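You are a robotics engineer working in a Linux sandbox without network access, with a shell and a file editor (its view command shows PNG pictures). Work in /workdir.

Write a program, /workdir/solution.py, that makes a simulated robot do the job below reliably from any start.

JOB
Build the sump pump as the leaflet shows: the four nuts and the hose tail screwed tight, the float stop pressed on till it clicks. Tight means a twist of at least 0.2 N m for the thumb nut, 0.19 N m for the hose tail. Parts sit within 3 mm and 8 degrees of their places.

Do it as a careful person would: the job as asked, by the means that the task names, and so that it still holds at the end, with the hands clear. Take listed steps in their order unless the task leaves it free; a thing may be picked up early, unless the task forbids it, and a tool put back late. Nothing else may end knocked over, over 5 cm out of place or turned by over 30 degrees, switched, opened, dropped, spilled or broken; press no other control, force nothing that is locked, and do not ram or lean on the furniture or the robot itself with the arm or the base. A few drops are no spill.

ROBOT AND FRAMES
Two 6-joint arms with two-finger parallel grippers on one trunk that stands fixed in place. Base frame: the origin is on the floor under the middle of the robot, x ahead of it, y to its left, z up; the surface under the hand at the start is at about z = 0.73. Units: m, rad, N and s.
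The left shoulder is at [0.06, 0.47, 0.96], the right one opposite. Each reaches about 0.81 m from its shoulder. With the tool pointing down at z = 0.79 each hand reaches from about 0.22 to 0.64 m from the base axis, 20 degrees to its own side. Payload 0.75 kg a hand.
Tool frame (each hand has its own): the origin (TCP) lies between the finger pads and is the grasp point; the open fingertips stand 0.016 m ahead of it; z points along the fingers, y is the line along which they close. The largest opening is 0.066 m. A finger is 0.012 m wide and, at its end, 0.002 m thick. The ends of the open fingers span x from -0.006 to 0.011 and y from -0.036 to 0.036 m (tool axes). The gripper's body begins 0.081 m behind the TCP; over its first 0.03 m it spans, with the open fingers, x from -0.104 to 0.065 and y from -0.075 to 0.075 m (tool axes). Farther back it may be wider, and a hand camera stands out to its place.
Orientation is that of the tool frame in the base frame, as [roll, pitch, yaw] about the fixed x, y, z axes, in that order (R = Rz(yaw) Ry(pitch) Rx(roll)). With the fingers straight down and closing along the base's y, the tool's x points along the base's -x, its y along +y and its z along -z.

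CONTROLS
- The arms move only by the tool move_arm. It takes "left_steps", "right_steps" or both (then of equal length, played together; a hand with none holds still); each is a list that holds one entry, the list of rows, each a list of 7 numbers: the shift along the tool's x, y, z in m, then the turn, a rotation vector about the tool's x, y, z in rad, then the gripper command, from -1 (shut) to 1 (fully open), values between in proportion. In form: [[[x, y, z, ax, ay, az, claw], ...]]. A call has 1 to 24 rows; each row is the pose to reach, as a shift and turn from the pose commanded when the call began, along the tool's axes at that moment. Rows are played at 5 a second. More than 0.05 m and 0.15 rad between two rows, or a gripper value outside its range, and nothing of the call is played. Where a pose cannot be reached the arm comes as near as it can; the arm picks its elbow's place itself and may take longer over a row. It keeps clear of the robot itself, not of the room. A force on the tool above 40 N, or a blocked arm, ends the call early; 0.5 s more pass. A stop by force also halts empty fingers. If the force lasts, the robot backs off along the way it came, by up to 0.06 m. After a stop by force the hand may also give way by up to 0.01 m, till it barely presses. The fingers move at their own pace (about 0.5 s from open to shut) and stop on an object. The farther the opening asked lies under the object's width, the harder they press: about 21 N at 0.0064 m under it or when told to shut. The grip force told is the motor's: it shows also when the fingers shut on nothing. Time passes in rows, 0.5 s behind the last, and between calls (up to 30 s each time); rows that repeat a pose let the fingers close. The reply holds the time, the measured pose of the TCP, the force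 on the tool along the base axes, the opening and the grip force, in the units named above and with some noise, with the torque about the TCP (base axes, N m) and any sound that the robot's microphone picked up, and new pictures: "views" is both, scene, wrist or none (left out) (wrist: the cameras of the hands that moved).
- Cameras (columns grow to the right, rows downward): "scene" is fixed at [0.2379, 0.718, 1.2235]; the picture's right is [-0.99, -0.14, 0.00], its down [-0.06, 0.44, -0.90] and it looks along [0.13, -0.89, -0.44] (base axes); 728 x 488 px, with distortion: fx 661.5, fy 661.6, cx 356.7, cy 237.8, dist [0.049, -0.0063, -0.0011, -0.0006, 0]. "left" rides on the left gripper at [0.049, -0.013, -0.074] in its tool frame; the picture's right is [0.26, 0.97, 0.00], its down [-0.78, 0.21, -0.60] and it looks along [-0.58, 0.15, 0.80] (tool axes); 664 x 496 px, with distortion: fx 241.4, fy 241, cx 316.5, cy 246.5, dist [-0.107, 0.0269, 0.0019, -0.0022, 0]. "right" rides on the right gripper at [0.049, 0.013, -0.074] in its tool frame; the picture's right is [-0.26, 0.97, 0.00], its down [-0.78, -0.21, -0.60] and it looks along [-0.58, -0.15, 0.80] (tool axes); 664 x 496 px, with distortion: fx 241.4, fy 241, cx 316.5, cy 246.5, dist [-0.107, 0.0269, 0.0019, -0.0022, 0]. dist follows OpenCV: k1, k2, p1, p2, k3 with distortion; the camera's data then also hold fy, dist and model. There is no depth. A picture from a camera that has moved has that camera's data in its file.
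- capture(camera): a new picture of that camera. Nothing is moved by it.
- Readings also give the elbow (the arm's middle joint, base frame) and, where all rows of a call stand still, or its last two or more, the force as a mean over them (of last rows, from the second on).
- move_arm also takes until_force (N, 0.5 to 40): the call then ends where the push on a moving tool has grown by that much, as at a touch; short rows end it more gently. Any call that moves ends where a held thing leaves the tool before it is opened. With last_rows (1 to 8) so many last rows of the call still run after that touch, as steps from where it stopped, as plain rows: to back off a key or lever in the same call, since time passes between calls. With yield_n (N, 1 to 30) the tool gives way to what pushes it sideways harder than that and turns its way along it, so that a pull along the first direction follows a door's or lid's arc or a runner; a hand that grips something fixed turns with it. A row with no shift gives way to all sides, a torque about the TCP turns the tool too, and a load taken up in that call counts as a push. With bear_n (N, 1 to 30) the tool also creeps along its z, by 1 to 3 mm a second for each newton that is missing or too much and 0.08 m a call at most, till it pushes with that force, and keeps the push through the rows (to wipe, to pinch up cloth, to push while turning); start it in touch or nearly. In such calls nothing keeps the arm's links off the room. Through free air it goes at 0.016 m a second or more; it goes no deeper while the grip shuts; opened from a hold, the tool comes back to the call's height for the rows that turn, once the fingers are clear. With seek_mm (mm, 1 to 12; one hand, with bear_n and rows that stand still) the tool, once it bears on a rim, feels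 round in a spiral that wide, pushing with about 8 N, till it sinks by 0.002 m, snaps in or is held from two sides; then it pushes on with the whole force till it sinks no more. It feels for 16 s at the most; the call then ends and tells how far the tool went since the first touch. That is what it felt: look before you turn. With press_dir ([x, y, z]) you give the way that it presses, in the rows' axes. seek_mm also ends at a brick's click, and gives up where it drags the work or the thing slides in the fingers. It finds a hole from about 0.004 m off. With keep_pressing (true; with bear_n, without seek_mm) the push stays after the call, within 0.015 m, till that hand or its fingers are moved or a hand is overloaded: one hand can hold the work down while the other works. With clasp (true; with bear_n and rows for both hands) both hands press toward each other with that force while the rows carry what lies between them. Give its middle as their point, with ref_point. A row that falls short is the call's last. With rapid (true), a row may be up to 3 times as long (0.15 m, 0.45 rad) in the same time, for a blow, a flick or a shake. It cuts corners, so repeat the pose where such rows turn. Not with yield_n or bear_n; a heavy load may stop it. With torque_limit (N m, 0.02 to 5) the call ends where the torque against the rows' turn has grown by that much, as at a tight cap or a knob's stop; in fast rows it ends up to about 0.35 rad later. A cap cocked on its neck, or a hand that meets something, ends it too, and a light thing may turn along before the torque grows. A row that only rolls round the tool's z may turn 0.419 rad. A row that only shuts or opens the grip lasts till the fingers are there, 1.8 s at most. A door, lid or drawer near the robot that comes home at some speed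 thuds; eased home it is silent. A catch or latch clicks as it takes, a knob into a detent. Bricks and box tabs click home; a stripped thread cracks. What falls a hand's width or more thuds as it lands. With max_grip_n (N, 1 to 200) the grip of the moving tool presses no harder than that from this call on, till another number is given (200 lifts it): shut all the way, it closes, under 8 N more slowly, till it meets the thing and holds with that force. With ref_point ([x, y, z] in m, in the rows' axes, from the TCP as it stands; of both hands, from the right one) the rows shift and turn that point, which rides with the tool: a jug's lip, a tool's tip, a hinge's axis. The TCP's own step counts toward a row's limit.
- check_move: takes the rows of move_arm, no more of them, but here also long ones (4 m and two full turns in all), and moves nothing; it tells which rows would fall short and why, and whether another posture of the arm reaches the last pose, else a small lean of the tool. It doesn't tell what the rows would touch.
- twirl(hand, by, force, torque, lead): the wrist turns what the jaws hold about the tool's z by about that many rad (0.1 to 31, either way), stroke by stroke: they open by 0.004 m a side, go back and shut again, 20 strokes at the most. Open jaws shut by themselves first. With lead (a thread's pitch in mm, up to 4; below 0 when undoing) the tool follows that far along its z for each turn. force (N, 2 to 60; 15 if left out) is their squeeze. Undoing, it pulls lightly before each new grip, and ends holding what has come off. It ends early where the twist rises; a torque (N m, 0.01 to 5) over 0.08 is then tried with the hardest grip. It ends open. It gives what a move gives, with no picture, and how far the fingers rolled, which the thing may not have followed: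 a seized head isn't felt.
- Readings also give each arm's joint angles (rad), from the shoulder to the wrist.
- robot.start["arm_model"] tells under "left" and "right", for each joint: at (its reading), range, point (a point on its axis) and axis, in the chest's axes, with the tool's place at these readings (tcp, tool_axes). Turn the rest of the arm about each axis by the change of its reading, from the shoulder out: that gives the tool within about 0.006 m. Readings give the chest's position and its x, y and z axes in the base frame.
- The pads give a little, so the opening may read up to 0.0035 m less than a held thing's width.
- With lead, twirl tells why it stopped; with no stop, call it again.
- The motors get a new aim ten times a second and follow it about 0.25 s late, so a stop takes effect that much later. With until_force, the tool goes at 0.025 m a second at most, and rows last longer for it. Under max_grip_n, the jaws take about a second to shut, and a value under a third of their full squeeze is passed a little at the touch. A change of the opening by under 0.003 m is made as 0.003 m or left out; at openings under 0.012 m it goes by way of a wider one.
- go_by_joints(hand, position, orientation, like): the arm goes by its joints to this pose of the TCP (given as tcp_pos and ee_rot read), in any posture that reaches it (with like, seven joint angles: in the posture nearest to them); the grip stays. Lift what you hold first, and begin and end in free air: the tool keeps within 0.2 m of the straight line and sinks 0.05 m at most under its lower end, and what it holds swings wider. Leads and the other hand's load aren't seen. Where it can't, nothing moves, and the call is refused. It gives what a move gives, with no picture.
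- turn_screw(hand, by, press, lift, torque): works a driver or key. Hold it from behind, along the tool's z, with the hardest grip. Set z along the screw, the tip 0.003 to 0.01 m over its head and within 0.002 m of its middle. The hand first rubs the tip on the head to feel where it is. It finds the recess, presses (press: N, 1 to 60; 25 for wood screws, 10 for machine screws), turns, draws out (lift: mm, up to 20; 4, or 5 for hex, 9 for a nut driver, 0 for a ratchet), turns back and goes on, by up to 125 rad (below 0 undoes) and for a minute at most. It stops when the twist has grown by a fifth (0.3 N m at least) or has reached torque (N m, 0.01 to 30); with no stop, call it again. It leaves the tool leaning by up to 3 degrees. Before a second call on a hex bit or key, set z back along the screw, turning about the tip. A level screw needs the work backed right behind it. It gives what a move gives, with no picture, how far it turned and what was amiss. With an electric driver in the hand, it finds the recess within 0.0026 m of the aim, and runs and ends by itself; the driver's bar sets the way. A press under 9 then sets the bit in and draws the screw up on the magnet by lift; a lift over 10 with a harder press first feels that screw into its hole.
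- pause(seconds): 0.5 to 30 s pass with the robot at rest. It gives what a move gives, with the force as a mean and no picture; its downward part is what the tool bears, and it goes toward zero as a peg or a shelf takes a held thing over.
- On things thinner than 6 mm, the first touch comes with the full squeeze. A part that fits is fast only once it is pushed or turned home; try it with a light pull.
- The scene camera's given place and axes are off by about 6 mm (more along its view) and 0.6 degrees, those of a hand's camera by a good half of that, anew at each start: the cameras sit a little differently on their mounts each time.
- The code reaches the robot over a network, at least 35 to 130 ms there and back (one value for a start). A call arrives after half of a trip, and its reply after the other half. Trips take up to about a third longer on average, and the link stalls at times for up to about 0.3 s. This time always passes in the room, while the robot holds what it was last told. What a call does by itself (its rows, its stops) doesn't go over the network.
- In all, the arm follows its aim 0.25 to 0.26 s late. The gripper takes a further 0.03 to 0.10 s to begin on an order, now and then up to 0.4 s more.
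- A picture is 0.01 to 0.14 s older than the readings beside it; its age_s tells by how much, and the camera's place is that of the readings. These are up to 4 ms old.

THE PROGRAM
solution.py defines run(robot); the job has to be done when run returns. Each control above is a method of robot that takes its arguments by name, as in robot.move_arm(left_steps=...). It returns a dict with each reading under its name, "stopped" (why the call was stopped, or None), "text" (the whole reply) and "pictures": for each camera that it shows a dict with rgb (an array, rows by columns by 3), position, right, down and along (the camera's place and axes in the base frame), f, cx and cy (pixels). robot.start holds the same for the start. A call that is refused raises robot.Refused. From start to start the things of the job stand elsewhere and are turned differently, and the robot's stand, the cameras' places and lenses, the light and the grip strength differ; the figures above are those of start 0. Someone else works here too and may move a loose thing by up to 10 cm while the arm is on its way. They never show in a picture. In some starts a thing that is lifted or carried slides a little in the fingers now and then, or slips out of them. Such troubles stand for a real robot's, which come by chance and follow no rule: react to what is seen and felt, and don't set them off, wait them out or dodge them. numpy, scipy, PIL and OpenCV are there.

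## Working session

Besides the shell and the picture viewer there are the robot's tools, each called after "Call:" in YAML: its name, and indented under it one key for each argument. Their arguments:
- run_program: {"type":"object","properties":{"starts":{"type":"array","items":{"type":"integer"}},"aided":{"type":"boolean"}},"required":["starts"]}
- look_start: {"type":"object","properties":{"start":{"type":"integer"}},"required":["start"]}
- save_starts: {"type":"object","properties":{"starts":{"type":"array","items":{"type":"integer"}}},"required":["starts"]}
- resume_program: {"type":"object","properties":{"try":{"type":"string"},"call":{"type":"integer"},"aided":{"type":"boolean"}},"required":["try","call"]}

Start 0 reads:
t: 0.0
left_tcp_pos: [0.3447, 0.0754, 1.0097]
left_ee_rot: [3.122, -0.014, 3.138]
left_wrist_force: [0.7, 1.0, -0.5]
left_moment: [-0.01, 0.02, 0.04]
left_grip_width: 0.0661
left_grip_force: 0.0
left_joint angles: [0.946, 0.482, 0.0, 1.052, 0.0, 1.632, 0.941]
left_elbow: [0.1722, 0.3149, 1.198]
right_tcp_pos: [0.3684, -0.1971, 1.0275]
right_ee_rot: [-3.129, -0.014, -3.136]
right_wrist_force: [-0.3, -0.1, -0.6]
right_moment: [0.0, 0.0, -0.02]
right_grip_width: 0.0661
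right_grip_force: 0.0
right_joint angles: [0.724, 0.192, 0.0, 1.431, 0.0, 1.536, 0.717]
right_elbow: [0.147, -0.393, 1.243]
chest position: [-0.0, -0.0, 0.9601]
chest axes: [[1.0, 0.0004, 0.0], [-0.0004, 1.0, 0.0], [0.0, 0.0, 1.0]]
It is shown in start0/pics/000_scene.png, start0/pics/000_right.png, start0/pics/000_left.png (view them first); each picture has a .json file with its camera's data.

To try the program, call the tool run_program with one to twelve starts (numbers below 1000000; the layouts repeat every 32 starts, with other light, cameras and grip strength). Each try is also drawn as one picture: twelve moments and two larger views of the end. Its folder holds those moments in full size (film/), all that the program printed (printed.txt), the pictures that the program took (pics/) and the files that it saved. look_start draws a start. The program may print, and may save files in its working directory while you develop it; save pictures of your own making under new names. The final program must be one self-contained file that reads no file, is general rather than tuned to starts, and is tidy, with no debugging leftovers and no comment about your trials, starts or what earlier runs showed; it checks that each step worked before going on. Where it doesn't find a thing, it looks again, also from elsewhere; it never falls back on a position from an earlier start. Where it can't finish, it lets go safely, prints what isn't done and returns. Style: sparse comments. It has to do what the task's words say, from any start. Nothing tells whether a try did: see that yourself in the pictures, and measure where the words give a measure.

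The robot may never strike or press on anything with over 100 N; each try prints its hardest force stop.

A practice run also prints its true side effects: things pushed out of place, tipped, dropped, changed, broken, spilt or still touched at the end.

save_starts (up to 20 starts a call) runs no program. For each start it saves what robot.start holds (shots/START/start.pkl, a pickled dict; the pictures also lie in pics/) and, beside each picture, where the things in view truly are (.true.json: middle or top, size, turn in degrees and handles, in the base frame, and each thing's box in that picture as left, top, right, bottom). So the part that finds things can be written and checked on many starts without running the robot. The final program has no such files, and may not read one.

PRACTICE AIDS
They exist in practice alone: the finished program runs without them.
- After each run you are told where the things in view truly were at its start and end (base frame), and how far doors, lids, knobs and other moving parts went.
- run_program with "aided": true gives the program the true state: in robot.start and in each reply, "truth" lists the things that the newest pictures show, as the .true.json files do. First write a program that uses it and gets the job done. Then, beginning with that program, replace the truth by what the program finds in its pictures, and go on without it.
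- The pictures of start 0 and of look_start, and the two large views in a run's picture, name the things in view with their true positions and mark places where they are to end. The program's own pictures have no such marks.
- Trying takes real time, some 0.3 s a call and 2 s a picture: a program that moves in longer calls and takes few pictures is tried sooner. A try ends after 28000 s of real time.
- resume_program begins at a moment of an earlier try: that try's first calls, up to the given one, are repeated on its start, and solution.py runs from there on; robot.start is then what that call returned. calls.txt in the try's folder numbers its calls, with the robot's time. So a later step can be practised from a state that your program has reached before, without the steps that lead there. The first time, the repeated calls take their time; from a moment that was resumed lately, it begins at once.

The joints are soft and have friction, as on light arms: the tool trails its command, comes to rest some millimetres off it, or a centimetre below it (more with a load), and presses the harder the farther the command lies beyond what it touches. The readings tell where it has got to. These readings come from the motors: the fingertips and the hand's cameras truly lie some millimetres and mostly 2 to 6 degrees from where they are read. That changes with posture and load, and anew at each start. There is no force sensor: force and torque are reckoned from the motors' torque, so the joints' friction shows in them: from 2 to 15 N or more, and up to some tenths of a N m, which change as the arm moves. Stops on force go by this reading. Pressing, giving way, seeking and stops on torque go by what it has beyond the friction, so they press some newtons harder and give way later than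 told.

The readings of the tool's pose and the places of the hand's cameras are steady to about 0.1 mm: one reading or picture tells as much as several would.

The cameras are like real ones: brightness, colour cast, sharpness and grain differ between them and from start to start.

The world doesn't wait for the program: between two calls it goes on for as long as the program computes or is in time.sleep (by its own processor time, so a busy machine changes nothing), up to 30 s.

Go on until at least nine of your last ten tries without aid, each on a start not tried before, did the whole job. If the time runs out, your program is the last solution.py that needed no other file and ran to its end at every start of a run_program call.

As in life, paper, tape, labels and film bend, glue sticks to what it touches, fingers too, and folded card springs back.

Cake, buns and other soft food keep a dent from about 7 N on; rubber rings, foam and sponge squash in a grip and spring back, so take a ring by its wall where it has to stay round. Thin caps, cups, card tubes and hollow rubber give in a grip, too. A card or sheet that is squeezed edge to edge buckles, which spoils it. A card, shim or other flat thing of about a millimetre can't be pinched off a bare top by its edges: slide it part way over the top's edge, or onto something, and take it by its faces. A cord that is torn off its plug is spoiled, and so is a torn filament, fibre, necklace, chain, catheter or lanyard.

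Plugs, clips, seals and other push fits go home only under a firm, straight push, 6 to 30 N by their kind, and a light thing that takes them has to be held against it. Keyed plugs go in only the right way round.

```bash
cd /workdir; ls -laR . | head -50; cat start0/pics/*.json; nproc; free -g; python3 -V; pip list 2>/dev/null
```

```text
.:
total 16
drwxr-xr-x  4 agent agent 4096 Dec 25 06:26 .
drwxr-xr-x 22 root  root  4096 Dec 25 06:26 ..
drwxr-xr-x  2 agent agent 4096 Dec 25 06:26 pics
drwxr-xr-x  3 agent agent 4096 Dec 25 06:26 start0

./pics:
total 8
drwxr-xr-x 2 agent agent 4096 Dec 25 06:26 .
drwxr-xr-x 4 agent agent 4096 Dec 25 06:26 ..

./start0:
total 12
drwxr-xr-x 3 agent agent 4096 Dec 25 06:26 .
drwxr-xr-x 4 agent agent 4096 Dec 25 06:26 ..
drwxr-xr-x 2 agent agent 4096 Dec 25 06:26 pics

./start0/pics:
total 1452
drwxr-xr-x 2 agent agent   4096 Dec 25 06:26 .
drwxr-xr-x 3 agent agent   4096 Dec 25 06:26 ..
-rw-r--r-- 1 agent agent    276 Jan  1  1970 000_left.json
-rw-r--r-- 1 agent agent 463218 Jan  1  1970 000_left.png
-rw-r--r-- 1 agent agent    277 Jan  1  1970 000_right.json
-rw-r--r-- 1 agent agent 496172 Jan  1  1970 000_right.png
-rw-r--r-- 1 agent agent    276 Jan  1  1970 000_scene.json
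-rw-r--r-- 1 agent agent 499273 Jan  1  1970 000_scene.png
{"position": [0.2969, 0.0612, 1.0844], "right": [-0.2517, 0.9676, 0.0213], "down": [0.7857, 0.1914, 0.5883], "along": [0.5651, 0.1647, -0.8084], "f": 241.4, "cx": 316.5, "cy": 246.5, "fy": 241.0, "dist": [-0.107, 0.0269, 0.0019, -0.0022, 0], "model": "radial", "age_s": 0.032}{"position": [0.3203, -0.184, 1.1022], "right": [0.2504, 0.968, -0.0166], "down": [0.7863, -0.1933, 0.5868], "along": [0.5649, -0.1599, -0.8096], "f": 241.4, "cx": 316.5, "cy": 246.5, "fy": 241.0, "dist": [-0.107, 0.0269, 0.0019, -0.0022, 0], "model": "radial", "age_s": 0.048}{"position": [0.2379, 0.718, 1.2235], "right": [-0.9894, -0.145, 0.0], "down": [-0.0645, 0.4399, -0.8957], "along": [0.1299, -0.8863, -0.4446], "f": 661.5, "cx": 356.7, "cy": 237.8, "fy": 661.6, "dist": [0.049, -0.0063, -0.0011, -0.0006, 0], "model": "radial", "age_s": 0.091}2
               total        used        free      shared  buff/cache   available
Mem:               3           0           3           0           0           3
Swap:              0           0           0
Python 3.13.15
```

View /workdir/start0/pics/000_scene.png

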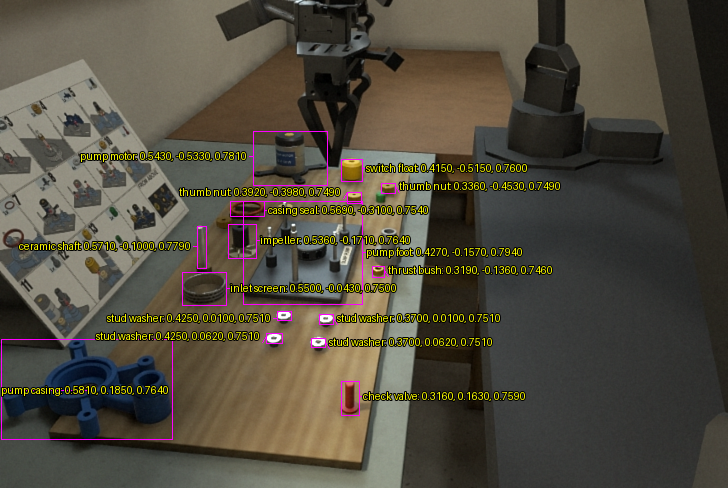

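View /workdir/start0/pics/000_right.png

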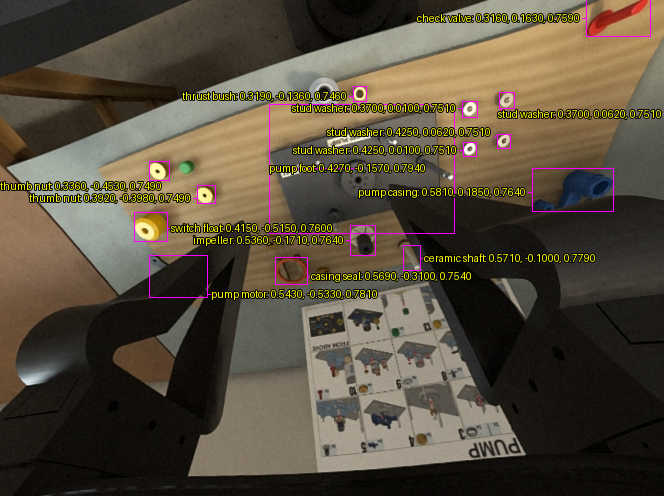

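View /workdir/start0/pics/000_left.png

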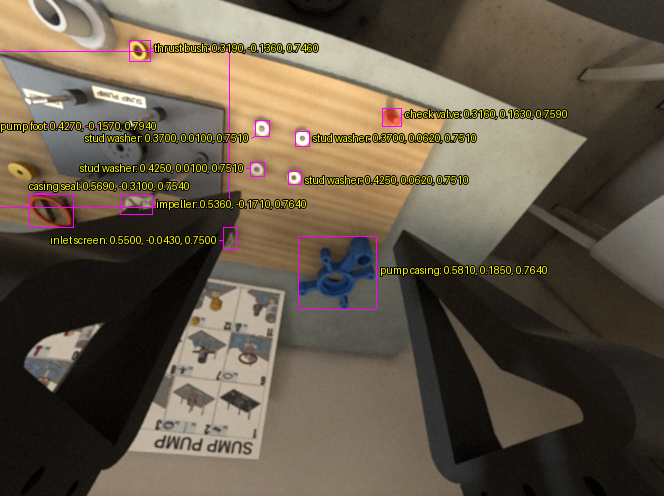

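Call:
save_starts:
  starts: [0,1,2,3,4,5,6,7,8,9,10,11,12,13,14,15]

```text
shots/0: start.pkl, pics/000_scene.true.json, pics/000_right.true.json, pics/000_left.true.json
shots/1: start.pkl, pics/000_scene.true.json, pics/000_right.true.json, pics/000_left.true.json
shots/2: start.pkl, pics/000_scene.true.json, pics/000_right.true.json, pics/000_left.true.json
shots/3: start.pkl, pics/000_scene.true.json, pics/000_right.true.json, pics/000_left.true.json
shots/4: start.pkl, pics/000_scene.true.json, pics/000_right.true.json, pics/000_left.true.json
shots/5: start.pkl, pics/000_scene.true.json, pics/000_right.true.json, pics/000_left.true.json
shots/6: start.pkl, pics/000_scene.true.json, pics/000_right.true.json, pics/000_left.true.json
shots/7: start.pkl, pics/000_scene.true.json, pics/000_right.true.json, pics/000_left.true.json
shots/8: start.pkl, pics/000_scene.true.json, pics/000_right.true.json, pics/000_left.true.json
shots/9: start.pkl, pics/000_scene.true.json, pics/000_right.true.json, pics/000_left.true.json
shots/10: start.pkl, pics/000_scene.true.json, pics/000_right.true.json, pics/000_left.true.json
shots/11: start.pkl, pics/000_scene.true.json, pics/000_right.true.json, pics/000_left.true.json
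shots/12: start.pkl, pics/000_scene.true.json, pics/000_right.true.json, pics/000_left.true.json
shots/13: start.pkl, pics/000_scene.true.json, pics/000_right.true.json, pics/000_left.true.json
shots/14: start.pkl, pics/000_scene.true.json, pics/000_right.true.json, pics/000_left.true.json
shots/15: start.pkl, pics/000_scene.true.json, pics/000_right.true.json, pics/000_left.true.json
```

Call:
look_start:
  start: 1

```text
t: 0.0
left_tcp_pos: [0.2623, 0.1239, 1.0682]
left_ee_rot: [3.124, -0.009, 3.141]
left_wrist_force: [-0.1, 0.9, -0.2]
left_moment: [0.01, -0.02, 0.02]
left_grip_width: 0.0659
left_grip_force: 0.1
left_joint angles: [1.042, 0.157, 0.0, 1.344, 0.0, 1.66, 1.04]
left_elbow: [0.1131, 0.379, 1.247]
right_tcp_pos: [0.3406, -0.0886, 0.9808]
right_ee_rot: [-3.124, -0.014, -3.135]
right_wrist_force: [1.4, 0.2, 0.1]
right_moment: [0.0, -0.03, -0.01]
right_grip_width: 0.0659
right_grip_force: 0.1
right_joint angles: [0.935, 0.429, 0.0, 1.232, 0.002, 1.503, 0.929]
right_elbow: [0.1659, -0.3259, 1.208]
chest position: [0.0001, -0.0, 0.96]
chest axes: [[1.0, 0.0004, 0.0], [-0.0004, 1.0, 0.0], [0.0, 0.0, 1.0]]
pictures: runs/002_start1/pics/000_scene.png, runs/002_start1/pics/000_right.png, runs/002_start1/pics/000_left.png
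```

```bash
cd /workdir; ls -R shots/0 runs; for c in scene right left; do echo $c; cat shots/0/pics/000_$c.true.json; echo; done; python3 -c "
import pickle
s=pickle.load(open('shots/0/start.pkl','rb'))
for k,v in s.items():
    if k=='pictures':
        for c,p in v.items(): print(c,{a:(b if a!='rgb' else b.shape) for a,b in p.items()})
    else: print(k,v)
"; python3 -c "
import numpy, scipy, cv2, PIL; print(numpy.__version__, scipy.__version__, cv2.__version__, PIL.__version__)
import pkgutil; print([m.name for m in pkgutil.iter_modules() if 'site-packages' in str(m.module_finder)])"; which gcc g++ cc
```

```text
runs:
002_start1

runs/002_start1:
pics

runs/002_start1/pics:
000_left.json
000_left.png
000_right.json
000_right.png
000_scene.json
000_scene.png

shots/0:
pics
start.pkl

shots/0/pics:
000_left.json
000_left.png
000_left.true.json
000_right.json
000_right.png
000_right.true.json
000_scene.json
000_scene.png
000_scene.true.json
scene
{"time_s": 0.0, "things": [{"name": "pump foot", "centre": [0.427, -0.157, 0.794], "size": [0.24, 0.136, 0.105], "yaw": -89.0, "tilt": 0, "foot_top_z": [0.742, 0.847], "box": [243, 201, 362, 304]}, {"name": "inlet screen", "centre": [0.55, -0.043, 0.75], "size": [0.058, 0.058, 0.017], "yaw": -95.0, "tilt": 0, "foot_top_z": [0.742, 0.759], "box": [182, 272, 226, 305]}, {"name": "ceramic shaft", "centre": [0.571, -0.1, 0.779], "size": [0.008, 0.008, 0.074], "yaw": -89.0, "tilt": 0, "foot_top_z": [0.742, 0.816], "box": [197, 226, 206, 268]}, {"name": "thrust bush", "centre": [0.319, -0.136, 0.746], "size": [0.017, 0.017, 0.009], "yaw": 70.0, "tilt": 0, "foot_top_z": [0.742, 0.751], "box": [372, 266, 384, 277]}, {"name": "pump casing", "centre": [0.581, 0.185, 0.764], "size": [0.162, 0.112, 0.044], "yaw": 168.0, "tilt": 0, "foot_top_z":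 [0.742, 0.786], "box": [1, 339, 172, 439]}, {"name": "impeller", "centre": [0.536, -0.171, 0.764], "size": [0.044, 0.044, 0.044], "yaw": 13.0, "tilt": 0, "foot_top_z": [0.742, 0.786], "box": [228, 224, 256, 258]}, {"name": "casing seal", "centre": [0.569, -0.31, 0.754], "size": [0.059, 0.059, 0.005], "yaw": -89.0, "tilt": 0, "foot_top_z": [0.752, 0.757], "box": [230, 201, 264, 216]}, {"name": "pump motor", "centre": [0.543, -0.533, 0.781], "size": [0.116, 0.116, 0.078], "yaw": 164.0, "tilt": 0, "foot_top_z": [0.742, 0.82], "box": [253, 131, 327, 185]}, {"name": "stud washer", "centre": [0.425, 0.01, 0.751], "size": [0.018, 0.018, 0.002], "yaw": -89.0, "tilt": 0, "foot_top_z": [0.75, 0.752], "box": [277, 311, 291, 320]}, {"name": "stud washer", "centre": [0.425, 0.062, 0.751], "size": [0.018, 0.018, 0.002], "yaw": -89.0, "tilt": 0, "foot_top_z": [0.75, 0.752], "box": [266, 333, 282, 343]}, {"name": "stud washer", "centre": [0.37, 0.01, 0.751], "size": [0.018, 0.018, 0.002], "yaw": -89.0, "tilt": 0, "foot_top_z": [0.75, 0.752], "box": [319, 314, 333, 324]}, {"name": "stud washer", "centre": [0.37, 0.062, 0.751], "size": [0.018, 0.018, 0.002], "yaw": -89.0, "tilt": 0, "foot_top_z": [0.75, 0.752], "box": [311, 338, 325, 347]}, {"name": "check valve", "centre": [0.316, 0.163, 0.759], "size": [0.019, 0.019, 0.034], "yaw": 38.0, "tilt": 0, "foot_top_z": [0.742, 0.776], "box": [341, 381, 359, 415]}, {"name": "switch float", "centre": [0.415, -0.515, 0.76], "size": [0.042, 0.042, 0.036], "yaw": -21.0, "tilt": 0, "foot_top_z": [0.742, 0.778], "box": [341, 159, 362, 181]}, {"name": "thumb nut", "centre": [0.336, -0.453, 0.749], "size": [0.026, 0.026, 0.014], "yaw": -96.0, "tilt": 0, "foot_top_z": [0.742, 0.756], "box": [381, 183, 395, 193]}, {"name": "thumb nut", "centre": [0.392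, -0.398, 0.749], "size": [0.026, 0.026, 0.014], "yaw": 144.0, "tilt": 0, "foot_top_z": [0.742, 0.756], "box": [347, 192, 361, 203]}]}
right
{"time_s": 0.0, "things": [{"name": "pump foot", "centre": [0.427, -0.157, 0.794], "size": [0.24, 0.136, 0.105], "yaw": -89.0, "tilt": 0, "foot_top_z": [0.742, 0.847], "box": [269, 104, 454, 233]}, {"name": "inlet screen", "centre": [0.55, -0.043, 0.75], "size": [0.058, 0.058, 0.017], "yaw": -95.0, "tilt": 0, "foot_top_z": [0.742, 0.759]}, {"name": "ceramic shaft", "centre": [0.571, -0.1, 0.779], "size": [0.008, 0.008, 0.074], "yaw": -89.0, "tilt": 0, "foot_top_z": [0.742, 0.816], "box": [403, 245, 420, 270]}, {"name": "thrust bush", "centre": [0.319, -0.136, 0.746], "size": [0.017, 0.017, 0.009], "yaw": 70.0, "tilt": 0, "foot_top_z": [0.742, 0.751], "box": [353, 86, 366, 101]}, {"name": "pump casing", "centre": [0.581, 0.185, 0.764], "size": [0.162, 0.112, 0.044], "yaw": 168.0, "tilt": 0, "foot_top_z": [0.742, 0.786], "box": [532, 168, 613, 211]}, {"name": "impeller", "centre": [0.536, -0.171, 0.764], "size": [0.044, 0.044, 0.044], "yaw": 13.0, "tilt": 0, "foot_top_z": [0.742, 0.786], "box": [350, 225, 375, 255]}, {"name": "casing seal", "centre": [0.569, -0.31, 0.754], "size": [0.059, 0.059, 0.005], "yaw": -89.0, "tilt": 0, "foot_top_z": [0.752, 0.757], "box": [275, 257, 307, 284]}, {"name": "pump motor", "centre": [0.543, -0.533, 0.781], "size": [0.116, 0.116, 0.078], "yaw": 164.0, "tilt": 0, "foot_top_z": [0.742, 0.82], "box": [149, 255, 207, 297]}, {"name": "stud washer", "centre": [0.425, 0.01, 0.751], "size": [0.018, 0.018, 0.002], "yaw": -89.0, "tilt": 0, "foot_top_z": [0.75, 0.752], "box": [463, 142, 476, 156]}, {"name": "stud washer", "centre": [0.425, 0.062, 0.751], "size": [0.018, 0.018, 0.002], "yaw": -89.0, "tilt": 0,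 "foot_top_z": [0.75, 0.752], "box": [497, 134, 510, 148]}, {"name": "stud washer", "centre": [0.37, 0.01, 0.751], "size": [0.018, 0.018, 0.002], "yaw": -89.0, "tilt": 0, "foot_top_z": [0.75, 0.752], "box": [462, 101, 477, 117]}, {"name": "stud washer", "centre": [0.37, 0.062, 0.751], "size": [0.018, 0.018, 0.002], "yaw": -89.0, "tilt": 0, "foot_top_z": [0.75, 0.752], "box": [499, 92, 514, 108]}, {"name": "check valve", "centre": [0.316, 0.163, 0.759], "size": [0.019, 0.019, 0.034], "yaw": 38.0, "tilt": 0, "foot_top_z": [0.742, 0.776], "box": [586, -3, 650, 36]}, {"name": "switch float", "centre": [0.415, -0.515, 0.76], "size": [0.042, 0.042, 0.036], "yaw": -21.0, "tilt": 0, "foot_top_z": [0.742, 0.778], "box": [134, 212, 167, 241]}, {"name": "thumb nut", "centre": [0.336, -0.453, 0.749], "size": [0.026, 0.026, 0.014], "yaw": -96.0, "tilt": 0, "foot_top_z": [0.742, 0.756], "box": [149, 161, 169, 180]}, {"name": "thumb nut", "centre": [0.392, -0.398, 0.749], "size": [0.026, 0.026, 0.014], "yaw": 144.0, "tilt": 0, "foot_top_z": [0.742, 0.756], "box": [197, 185, 215, 203]}]}
left
{"time_s": 0.0, "things": [{"name": "pump foot", "centre": [0.427, -0.157, 0.794], "size": [0.24, 0.136, 0.105], "yaw": -89.0, "tilt": 0, "foot_top_z": [0.742, 0.847], "box": [-2, 51, 229, 207]}, {"name": "inlet screen", "centre": [0.55, -0.043, 0.75], "size": [0.058, 0.058, 0.017], "yaw": -95.0, "tilt": 0, "foot_top_z": [0.742, 0.759], "box": [223, 227, 236, 249]}, {"name": "ceramic shaft", "centre": [0.571, -0.1, 0.779], "size": [0.008, 0.008, 0.074], "yaw": -89.0, "tilt": 0, "foot_top_z": [0.742, 0.816]}, {"name": "thrust bush", "centre": [0.319, -0.136, 0.746], "size": [0.017, 0.017, 0.009], "yaw": 70.0, "tilt": 0, "foot_top_z": [0.742, 0.751], "box": [129, 40, 150, 61]}, {"name": "pump casing",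 "centre": [0.581, 0.185, 0.764], "size": [0.162, 0.112, 0.044], "yaw": 168.0, "tilt": 0, "foot_top_z": [0.742, 0.786], "box": [298, 236, 376, 309]}, {"name": "impeller", "centre": [0.536, -0.171, 0.764], "size": [0.044, 0.044, 0.044], "yaw": 13.0, "tilt": 0, "foot_top_z": [0.742, 0.786], "box": [120, 195, 152, 214]}, {"name": "casing seal", "centre": [0.569, -0.31, 0.754], "size": [0.059, 0.059, 0.005], "yaw": -89.0, "tilt": 0, "foot_top_z": [0.752, 0.757], "box": [29, 194, 73, 227]}, {"name": "pump motor", "centre": [0.543, -0.533, 0.781], "size": [0.116, 0.116, 0.078], "yaw": 164.0, "tilt": 0, "foot_top_z": [0.742, 0.82]}, {"name": "stud washer", "centre": [0.425, 0.01, 0.751], "size": [0.018, 0.018, 0.002], "yaw": -89.0, "tilt": 0, "foot_top_z": [0.75, 0.752], "box": [250, 162, 264, 176]}, {"name": "stud washer", "centre": [0.425, 0.062, 0.751], "size": [0.018, 0.018, 0.002], "yaw": -89.0, "tilt": 0, "foot_top_z": [0.75, 0.752], "box": [288, 171, 301, 184]}, {"name": "stud washer", "centre": [0.37, 0.01, 0.751], "size": [0.018, 0.018, 0.002], "yaw": -89.0, "tilt": 0, "foot_top_z": [0.75, 0.752], "box": [255, 120, 269, 136]}, {"name": "stud washer", "centre": [0.37, 0.062, 0.751], "size": [0.018, 0.018, 0.002], "yaw": -89.0, "tilt": 0, "foot_top_z": [0.75, 0.752], "box": [295, 131, 309, 146]}, {"name": "check valve", "centre": [0.316, 0.163, 0.759], "size": [0.019, 0.019, 0.034], "yaw": 38.0, "tilt": 0, "foot_top_z": [0.742, 0.776], "box": [382, 108, 401, 126]}, {"name": "switch float", "centre": [0.415, -0.515, 0.76], "size": [0.042, 0.042, 0.036], "yaw": -21.0, "tilt": 0, "foot_top_z": [0.742, 0.778]}, {"name": "thumb nut", "centre": [0.336, -0.453, 0.749], "size": [0.026, 0.026, 0.014], "yaw": -96.0, "tilt": 0, "foot_top_z": [0.742, 0.756]}, {"name": "thumb nut", "centre":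 [0.392, -0.398, 0.749], "size": [0.026, 0.026, 0.014], "yaw": 144.0, "tilt": 0, "foot_top_z": [0.742, 0.756]}]}
stopped None
text t: 0.0
left_tcp_pos: [0.3447, 0.0754, 1.0097]
left_ee_rot: [3.122, -0.014, 3.138]
left_wrist_force: [0.7, 1.0, -0.5]
left_moment: [-0.01, 0.02, 0.04]
left_grip_width: 0.0661
left_grip_force: 0.0
left_joint angles: [0.946, 0.482, 0.0, 1.052, 0.0, 1.632, 0.941]
left_elbow: [0.1722, 0.3149, 1.198]
right_tcp_pos: [0.3684, -0.1971, 1.0275]
right_ee_rot: [-3.129, -0.014, -3.136]
right_wrist_force: [-0.3, -0.1, -0.6]
right_moment: [0.0, 0.0, -0.02]
right_grip_width: 0.0661
right_grip_force: 0.0
right_joint angles: [0.724, 0.192, 0.0, 1.431, 0.0, 1.536, 0.717]
right_elbow: [0.147, -0.393, 1.243]
chest position: [-0.0, -0.0, 0.9601]
chest axes: [[1.0, 0.0004, 0.0], [-0.0004, 1.0, 0.0], [0.0, 0.0, 1.0]]
t 0.0
left_tcp_pos [0.3447, 0.0754, 1.0097]
left_ee_rot [3.122, -0.014, 3.138]
left_wrist_force [0.7, 1.0, -0.5]
left_moment [-0.01, 0.02, 0.04]
left_grip_width 0.0661
left_grip_force 0.0
left_joint angles [0.946, 0.482, 0.0, 1.052, 0.0, 1.632, 0.941]
left_elbow [0.1722, 0.3149, 1.198]
right_tcp_pos [0.3684, -0.1971, 1.0275]
right_ee_rot [-3.129, -0.014, -3.136]
right_wrist_force [-0.3, -0.1, -0.6]
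right_moment [0.0, 0.0, -0.02]
right_grip_width 0.0661
right_grip_force 0.0
right_joint angles [0.724, 0.192, 0.0, 1.431, 0.0, 1.536, 0.717]
right_elbow [0.147, -0.393, 1.243]
chest position [-0.0, -0.0, 0.9601]
chest axes [[1.0, 0.0004, 0.0], [-0.0004, 1.0, 0.0], [0.0, 0.0, 1.0]]
scene {'position': array([0.2379, 0.718 , 1.2235]), 'right': array([-0.9894, -0.145 ,  0.    ]), 'down': array([-0.0645,  0.4399, -0.8957]), 'along': array([ 0.1299, -0.8863, -0.4446]), 'f': 661.5, 'cx': 356.7, 'cy': 237.8, 'fy': 661.6, 'dist': array([ 0.049 , -0.0063, -0.0011, -0.0006,  0.    ]), 'model': 'radial', 'age_s': 0.091, 'rgb': (488, 728, 3)}
right {'position': array([ 0.3203, -0.184 ,  1.1022]), 'right': array([ 0.2504,  0.968 , -0.0166]), 'down': array([ 0.7863, -0.1933,  0.5868]), 'along': array([ 0.5649, -0.1599, -0.8096]), 'f': 241.4, 'cx': 316.5, 'cy': 246.5, 'fy': 241.0, 'dist': array([-0.107 ,  0.0269,  0.0019, -0.0022,  0.    ]), 'model': 'radial', 'age_s': 0.048, 'rgb': (496, 664, 3)}
left {'position': array([0.2969, 0.0612, 1.0844]), 'right': array([-0.2517,  0.9676,  0.0213]), 'down': array([0.7857, 0.1914, 0.5883]), 'along': array([ 0.5651,  0.1647, -0.8084]), 'f': 241.4, 'cx': 316.5, 'cy': 246.5, 'fy': 241.0, 'dist': array([-0.107 ,  0.0269,  0.0019, -0.0022,  0.    ]), 'model': 'radial', 'age_s': 0.032, 'rgb': (496, 664, 3)}
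arm_model {'left': {'at': [0.94614, 0.48136, 0.0, 1.05261, 0.00035, 1.63136, 0.94108], 'range': [[-3.05433, 3.05433], [-1.81514, 1.22173], [0.0, 0.0], [0.03491, 3.10669], [-3.05433, 3.05433], [-1.8326, 2.19911], [-3.05433, 3.05433]], 'point': [[0.06, 0.47, -0.0481], [0.06, 0.47, 0.0], [0.06, 0.47, 0.0], [0.1721, 0.3145, 0.2383], [0.289, 0.1524, 0.2457], [0.3474, 0.0714, 0.2494], [0.346, 0.0733, 0.1447]], 'axis': [[0.0, 0.0, -1.0], [0.8111, 0.5849, 0.0], [0.0, 0.0, 0.0], [0.8111, 0.5849, 0.0], [-0.5845, 0.8106, -0.0368], [0.8111, 0.5848, -0.0004], [0.0141, -0.019, 0.9997]], 'slides': [False, False, False, False, False, False, False], 'tcp': [0.3447, 0.0751, 0.0497], 'tool_axes': [[-0.9999, 0.004, 0.0134], [0.0043, 0.9998, 0.0189], [-0.0134, 0.019, -0.9997]]}, 'right': {'at': [0.72379, 0.19216, 0.0, 1.43187, 0.0007, 1.53641, 0.71733], 'range': [[-3.05433, 3.05433], [-1.81514, 1.22173], [0.0, 0.0], [0.03491, 3.10669], [-3.05433, 3.05433], [-1.8326, 2.19911], [-3.05433, 3.05433]], 'point': [[0.06, -0.47, -0.048], [0.06, -0.47, 0.0], [0.06, -0.47, 0.0], [0.1467, -0.3933, 0.2831], [0.2964, -0.2611, 0.2724], [0.3712, -0.195, 0.2671], [0.3697, -0.1962, 0.1624]], 'axis': [[0.0, 0.0, 1.0], [-0.6622, 0.7493, 0.0], [0.0, 0.0, 0.0], [-0.6622, 0.7493, 0.0], [0.7483, 0.6612, -0.0533], [-0.6622, 0.7494, 0.0006], [-0.0145, -0.012, -0.9998]], 'slides': [False, False, False, False, False, False, False], 'tcp': [0.3684, -0.1974, 0.0674], 'tool_axes': [[-0.9999, -0.0056, 0.0138], [-0.0057, 0.9999, -0.0119], [-0.0137, -0.012, -0.9998]]}}
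2.3.5 1.16.1 4.12.0 12.3.0
['OpenGL', 'PIL', 'absl', 'etils', 'fsspec', 'glfw', 'importlib_resources', 'mujoco', 'numpy', 'scipy', 'typing_extensions', 'zipp']which: no gcc in (/usr/local/sbin:/usr/local/bin:/usr/sbin:/usr/bin:/sbin:/bin)
which: no g++ in (/usr/local/sbin:/usr/local/bin:/usr/sbin:/usr/bin:/sbin:/bin)
which: no cc in (/usr/local/sbin:/usr/local/bin:/usr/sbin:/usr/bin:/sbin:/bin)
```

View /workdir/runs/002_start1/pics/000_scene.png

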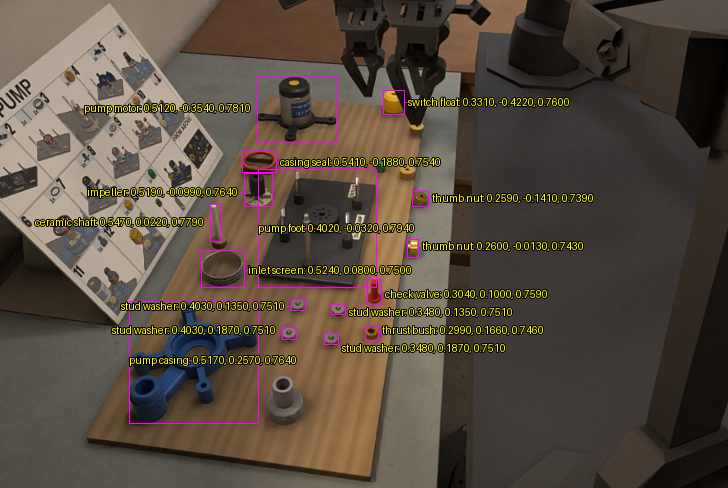

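View /workdir/runs/002_start1/pics/000_right.png

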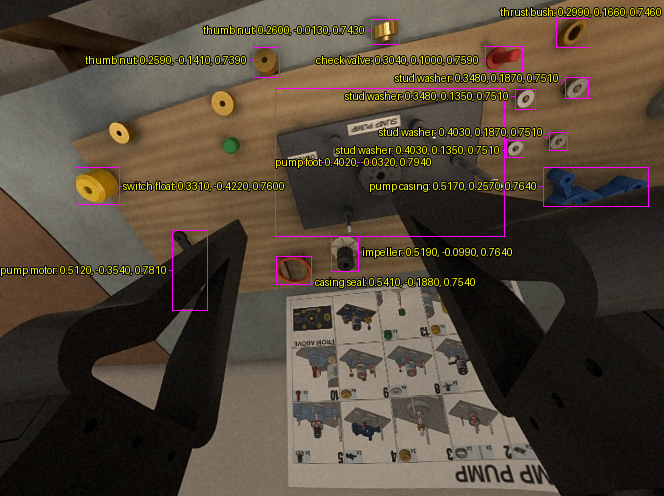

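```bash
cd /workdir; cat > tools_truth.py <<'E'
import json,glob,sys
def truth(s):
    d={}
    for c in ('scene','right','left'):
        for t in json.load(open(f'shots/{s}/pics/000_{c}.true.json'))['things']:
            d[(t['name'],tuple(t['centre']))]=t
    return list(d.values())
if __name__=='__main__':
  for s in sys.argv[1:]:
    print('--',s)
    for t in truth(s): print('  ',t['name'],t['centre'],t['size'],t['yaw'],t['tilt'],{k:v for k,v in t.items() if k not in('name','centre','size','yaw','tilt','box')})
E
python3 tools_truth.py 1 2 3 4 5 6; python3 -c "
from PIL import Image
for k in range(4):
    im=Image.new('RGB',(1456,976))
    for i in range(4):
        im.paste(Image.open(f'shots/{k*4+i}/pics/000_scene.png'),((i%2)*728,(i//2)*488))
    im.save(f'pics/m{k}.png')
"
```

```text
-- 1
   pump foot [0.402, -0.032, 0.794] [0.24, 0.136, 0.105] -90.0 0 {'foot_top_z': [0.742, 0.847]}
   inlet screen [0.524, 0.08, 0.75] [0.058, 0.058, 0.017] 148.0 0 {'foot_top_z': [0.742, 0.759]}
   ceramic shaft [0.547, 0.022, 0.779] [0.008, 0.008, 0.074] -90.0 0 {'foot_top_z': [0.742, 0.816]}
   thrust bush [0.299, 0.166, 0.746] [0.017, 0.017, 0.009] -25.0 0 {'foot_top_z': [0.742, 0.751]}
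   pump casing [0.517, 0.257, 0.764] [0.162, 0.112, 0.044] 73.0 0 {'foot_top_z': [0.742, 0.786]}
   impeller [0.519, -0.099, 0.764] [0.044, 0.044, 0.044] 45.0 0 {'foot_top_z': [0.742, 0.786]}
   casing seal [0.541, -0.188, 0.754] [0.059, 0.059, 0.005] -90.0 0 {'foot_top_z': [0.752, 0.757]}
   pump motor [0.512, -0.354, 0.781] [0.116, 0.116, 0.078] -132.0 0 {'foot_top_z': [0.742, 0.82]}
   stud washer [0.403, 0.135, 0.751] [0.018, 0.018, 0.002] -90.0 0 {'foot_top_z': [0.75, 0.752]}
   stud washer [0.403, 0.187, 0.751] [0.018, 0.018, 0.002] -90.0 0 {'foot_top_z': [0.75, 0.752]}
   stud washer [0.348, 0.135, 0.751] [0.018, 0.018, 0.002] -90.0 0 {'foot_top_z': [0.75, 0.752]}
   stud washer [0.348, 0.187, 0.751] [0.018, 0.018, 0.002] -90.0 0 {'foot_top_z': [0.75, 0.752]}
   check valve [0.304, 0.1, 0.759] [0.019, 0.019, 0.034] -1.0 0 {'foot_top_z': [0.742, 0.776]}
   switch float [0.331, -0.422, 0.76] [0.042, 0.042, 0.036] -15.0 0 {'foot_top_z': [0.742, 0.778]}
   thumb nut [0.259, -0.141, 0.739] [0.026, 0.026, 0.014] -144.0 26 {'foot_top_z': [0.725, 0.753]}
   thumb nut [0.26, -0.013, 0.743] [0.026, 0.026, 0.014] 90.0 90 {'foot_top_z': [0.729, 0.757]}
-- 2
   pump foot [0.455, -0.077, 0.794] [0.24, 0.136, 0.105] -90.0 0 {'foot_top_z': [0.742, 0.847]}
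   inlet screen [0.316, 0.13, 0.748] [0.058, 0.058, 0.017] -170.0 20 {'foot_top_z': [0.728, 0.767]}
   ceramic shaft [0.6, -0.021, 0.779] [0.008, 0.008, 0.074] -90.0 0 {'foot_top_z': [0.742, 0.816]}
   thrust bush [0.558, -0.257, 0.746] [0.017, 0.017, 0.009] -138.0 0 {'foot_top_z': [0.742, 0.751]}
   pump casing [0.56, 0.194, 0.764] [0.162, 0.112, 0.044] -90.0 0 {'foot_top_z': [0.742, 0.786]}
   impeller [0.458, -0.317, 0.764] [0.044, 0.044, 0.044] -38.0 0 {'foot_top_z': [0.742, 0.786]}
   casing seal [0.595, -0.231, 0.754] [0.059, 0.059, 0.005] -90.0 0 {'foot_top_z': [0.752, 0.757]}
   pump motor [0.588, -0.447, 0.781] [0.116, 0.116, 0.078] -12.0 0 {'foot_top_z': [0.742, 0.82]}
   stud washer [0.455, 0.09, 0.751] [0.018, 0.018, 0.002] -90.0 0 {'foot_top_z': [0.75, 0.752]}
   stud washer [0.455, 0.142, 0.751] [0.018, 0.018, 0.002] -90.0 0 {'foot_top_z': [0.75, 0.752]}
   stud washer [0.4, 0.09, 0.751] [0.018, 0.018, 0.002] -90.0 0 {'foot_top_z': [0.75, 0.752]}
   stud washer [0.4, 0.142, 0.751] [0.018, 0.018, 0.002] -90.0 0 {'foot_top_z': [0.75, 0.752]}
   check valve [0.678, 0.201, 0.737] [0.019, 0.019, 0.034] -95.0 99 {'foot_top_z': [0.723, 0.751]}
   switch float [0.475, -0.451, 0.76] [0.042, 0.042, 0.036] 76.0 0 {'foot_top_z': [0.742, 0.778]}
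   thumb nut [0.589, -0.054, 0.749] [0.026, 0.026, 0.014] 83.0 0 {'foot_top_z': [0.742, 0.756]}
   thumb nut [0.314, -0.056, 0.739] [0.026, 0.026, 0.014] 118.0 29 {'foot_top_z': [0.724, 0.754]}
-- 3
   pump foot [0.399, -0.199, 0.794] [0.24, 0.136, 0.105] -1.0 0 {'foot_top_z': [0.742, 0.847]}
   inlet screen [0.578, -0.005, 0.75] [0.058, 0.058, 0.017] -89.0 0 {'foot_top_z': [0.742, 0.759]}
   ceramic shaft [0.579, -0.075, 0.779] [0.008, 0.008, 0.074] -89.0 0 {'foot_top_z': [0.742, 0.816]}
   thrust bush [0.423, -0.061, 0.746] [0.017, 0.017, 0.009] 130.0 0 {'foot_top_z': [0.742, 0.751]}
   pump casing [0.52, 0.144, 0.764] [0.162, 0.112, 0.044] 89.0 0 {'foot_top_z': [0.742, 0.786]}
   impeller [0.497, -0.035, 0.764] [0.044, 0.044, 0.044] -25.0 0 {'foot_top_z': [0.742, 0.786]}
   casing seal [0.577, -0.285, 0.754] [0.059, 0.059, 0.005] -89.0 0 {'foot_top_z': [0.752, 0.757]}
   pump motor [0.549, -0.42, 0.781] [0.116, 0.116, 0.078] -89.0 0 {'foot_top_z': [0.742, 0.82]}
   stud washer [0.433, 0.035, 0.751] [0.018, 0.018, 0.002] -89.0 0 {'foot_top_z': [0.75, 0.752]}
   stud washer [0.432, 0.087, 0.751] [0.018, 0.018, 0.002] -89.0 0 {'foot_top_z': [0.75, 0.752]}
   stud washer [0.378, 0.034, 0.751] [0.018, 0.018, 0.002] -89.0 0 {'foot_top_z': [0.75, 0.752]}
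   stud washer [0.377, 0.086, 0.751] [0.018, 0.018, 0.002] -89.0 0 {'foot_top_z': [0.75, 0.752]}
   check valve [0.417, 0.162, 0.759] [0.019, 0.019, 0.034] -163.0 0 {'foot_top_z': [0.742, 0.776]}
   switch float [0.319, -0.477, 0.76] [0.042, 0.042, 0.036] 156.0 0 {'foot_top_z': [0.742, 0.778]}
   thumb nut [0.329, -0.044, 0.749] [0.026, 0.026, 0.014] 69.0 0 {'foot_top_z': [0.742, 0.756]}
   thumb nut [0.422, -0.403, 0.749] [0.026, 0.026, 0.014] -175.0 0 {'foot_top_z': [0.742, 0.756]}
-- 4
   pump foot [0.453, 0.025, 0.794] [0.24, 0.136, 0.105] -90.0 0 {'foot_top_z': [0.742, 0.847]}
   inlet screen [0.598, 0.15, 0.75] [0.058, 0.058, 0.017] -90.0 0 {'foot_top_z': [0.742, 0.759]}
   ceramic shaft [0.598, 0.08, 0.779] [0.008, 0.008, 0.074] -90.0 0 {'foot_top_z': [0.742, 0.816]}
   thrust bush [0.526, 0.171, 0.746] [0.017, 0.017, 0.009] 131.0 0 {'foot_top_z': [0.742, 0.751]}
   pump casing [0.565, 0.292, 0.764] [0.162, 0.112, 0.044] 108.0 0 {'foot_top_z': [0.742, 0.786]}
   impeller [0.324, 0.067, 0.764] [0.044, 0.044, 0.044] 19.0 0 {'foot_top_z': [0.742, 0.786]}
   casing seal [0.593, -0.13, 0.754] [0.059, 0.059, 0.005] -90.0 0 {'foot_top_z': [0.752, 0.757]}
   pump motor [0.573, -0.303, 0.781] [0.116, 0.116, 0.078] 81.0 0 {'foot_top_z': [0.742, 0.82]}
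   stud washer [0.453, 0.192, 0.751] [0.018, 0.018, 0.002] -90.0 0 {'foot_top_z': [0.75, 0.752]}
   stud washer [0.453, 0.244, 0.751] [0.018, 0.018, 0.002] -90.0 0 {'foot_top_z': [0.75, 0.752]}
   stud washer [0.398, 0.192, 0.751] [0.018, 0.018, 0.002] -90.0 0 {'foot_top_z': [0.75, 0.752]}
   stud washer [0.398, 0.244, 0.751] [0.018, 0.018, 0.002] -90.0 0 {'foot_top_z': [0.75, 0.752]}
   check valve [0.289, 0.154, 0.737] [0.019, 0.019, 0.034] -78.0 99 {'foot_top_z': [0.721, 0.753]}
   switch float [0.284, -0.332, 0.751] [0.042, 0.042, 0.036] 87.0 90 {'foot_top_z': [0.726, 0.775]}
   thumb nut [0.324, -0.062, 0.749] [0.026, 0.026, 0.014] -24.0 0 {'foot_top_z': [0.742, 0.756]}
   thumb nut [0.507, -0.188, 0.749] [0.026, 0.026, 0.014] -52.0 0 {'foot_top_z': [0.742, 0.756]}
-- 5
   pump foot [0.453, -0.175, 0.794] [0.24, 0.136, 0.105] -90.0 0 {'foot_top_z': [0.742, 0.847]}
   inlet screen [0.329, -0.089, 0.75] [0.058, 0.058, 0.017] 39.0 0 {'foot_top_z': [0.742, 0.759]}
   ceramic shaft [0.598, -0.12, 0.779] [0.008, 0.008, 0.074] -90.0 0 {'foot_top_z': [0.742, 0.816]}
   thrust bush [0.601, -0.328, 0.746] [0.017, 0.017, 0.009] 19.0 0 {'foot_top_z': [0.742, 0.751]}
   pump casing [0.558, 0.095, 0.764] [0.162, 0.112, 0.044] -90.0 0 {'foot_top_z': [0.742, 0.786]}
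   impeller [0.617, -0.18, 0.764] [0.044, 0.044, 0.044] 38.0 0 {'foot_top_z': [0.742, 0.786]}
   casing seal [0.593, -0.33, 0.754] [0.059, 0.059, 0.005] -90.0 0 {'foot_top_z': [0.752, 0.757]}
   pump motor [0.596, -0.506, 0.781] [0.116, 0.116, 0.078] -93.0 0 {'foot_top_z': [0.742, 0.82]}
   stud washer [0.453, -0.008, 0.751] [0.018, 0.018, 0.002] -90.0 0 {'foot_top_z': [0.75, 0.752]}
   stud washer [0.453, 0.044, 0.751] [0.018, 0.018, 0.002] -90.0 0 {'foot_top_z': [0.75, 0.752]}
   stud washer [0.398, -0.008, 0.751] [0.018, 0.018, 0.002] -90.0 0 {'foot_top_z': [0.75, 0.752]}
   stud washer [0.398, 0.044, 0.751] [0.018, 0.018, 0.002] -90.0 0 {'foot_top_z': [0.75, 0.752]}
   check valve [0.401, 0.181, 0.759] [0.019, 0.019, 0.034] -103.0 0 {'foot_top_z': [0.742, 0.776]}
   switch float [0.433, -0.616, 0.751] [0.042, 0.042, 0.036] -2.0 90 {'foot_top_z': [0.729, 0.773]}
   thumb nut [0.551, -0.212, 0.749] [0.026, 0.026, 0.014] -106.0 0 {'foot_top_z': [0.742, 0.756]}
   thumb nut [0.627, -0.266, 0.749] [0.026, 0.026, 0.014] -88.0 0 {'foot_top_z': [0.742, 0.756]}
-- 6
   pump foot [0.45, -0.047, 0.794] [0.24, 0.136, 0.105] -91.0 0 {'foot_top_z': [0.742, 0.847]}
   inlet screen [0.33, 0.114, 0.75] [0.058, 0.058, 0.017] 11.0 0 {'foot_top_z': [0.742, 0.759]}
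   ceramic shaft [0.596, 0.006, 0.779] [0.008, 0.008, 0.074] -91.0 0 {'foot_top_z': [0.742, 0.816]}
   thrust bush [0.574, -0.145, 0.746] [0.017, 0.017, 0.009] 167.0 0 {'foot_top_z': [0.742, 0.751]}
   pump casing [0.559, 0.221, 0.764] [0.162, 0.112, 0.044] -91.0 0 {'foot_top_z': [0.742, 0.786]}
   impeller [0.504, -0.227, 0.764] [0.044, 0.044, 0.044] 164.0 0 {'foot_top_z': [0.742, 0.786]}
   casing seal [0.588, -0.204, 0.754] [0.059, 0.059, 0.005] -91.0 0 {'foot_top_z': [0.752, 0.757]}
   pump motor [0.585, -0.38, 0.781] [0.116, 0.116, 0.078] 29.0 0 {'foot_top_z': [0.742, 0.82]}
   stud washer [0.452, 0.12, 0.751] [0.018, 0.018, 0.002] -91.0 0 {'foot_top_z': [0.75, 0.752]}
   stud washer [0.453, 0.172, 0.751] [0.018, 0.018, 0.002] -91.0 0 {'foot_top_z': [0.75, 0.752]}
   stud washer [0.397, 0.121, 0.751] [0.018, 0.018, 0.002] -91.0 0 {'foot_top_z': [0.75, 0.752]}
   stud washer [0.398, 0.173, 0.751] [0.018, 0.018, 0.002] -91.0 0 {'foot_top_z': [0.75, 0.752]}
   check valve [0.354, -0.09, 0.759] [0.019, 0.019, 0.034] -12.0 0 {'foot_top_z': [0.742, 0.776]}
   switch float [0.344, -0.403, 0.76] [0.042, 0.042, 0.036] -158.0 0 {'foot_top_z': [0.742, 0.778]}
   thumb nut [0.328, -0.008, 0.749] [0.026, 0.026, 0.014] -162.0 0 {'foot_top_z': [0.742, 0.756]}
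   thumb nut [0.401, -0.383, 0.749] [0.026, 0.026, 0.014] -101.0 0 {'foot_top_z': [0.742, 0.756]}
```

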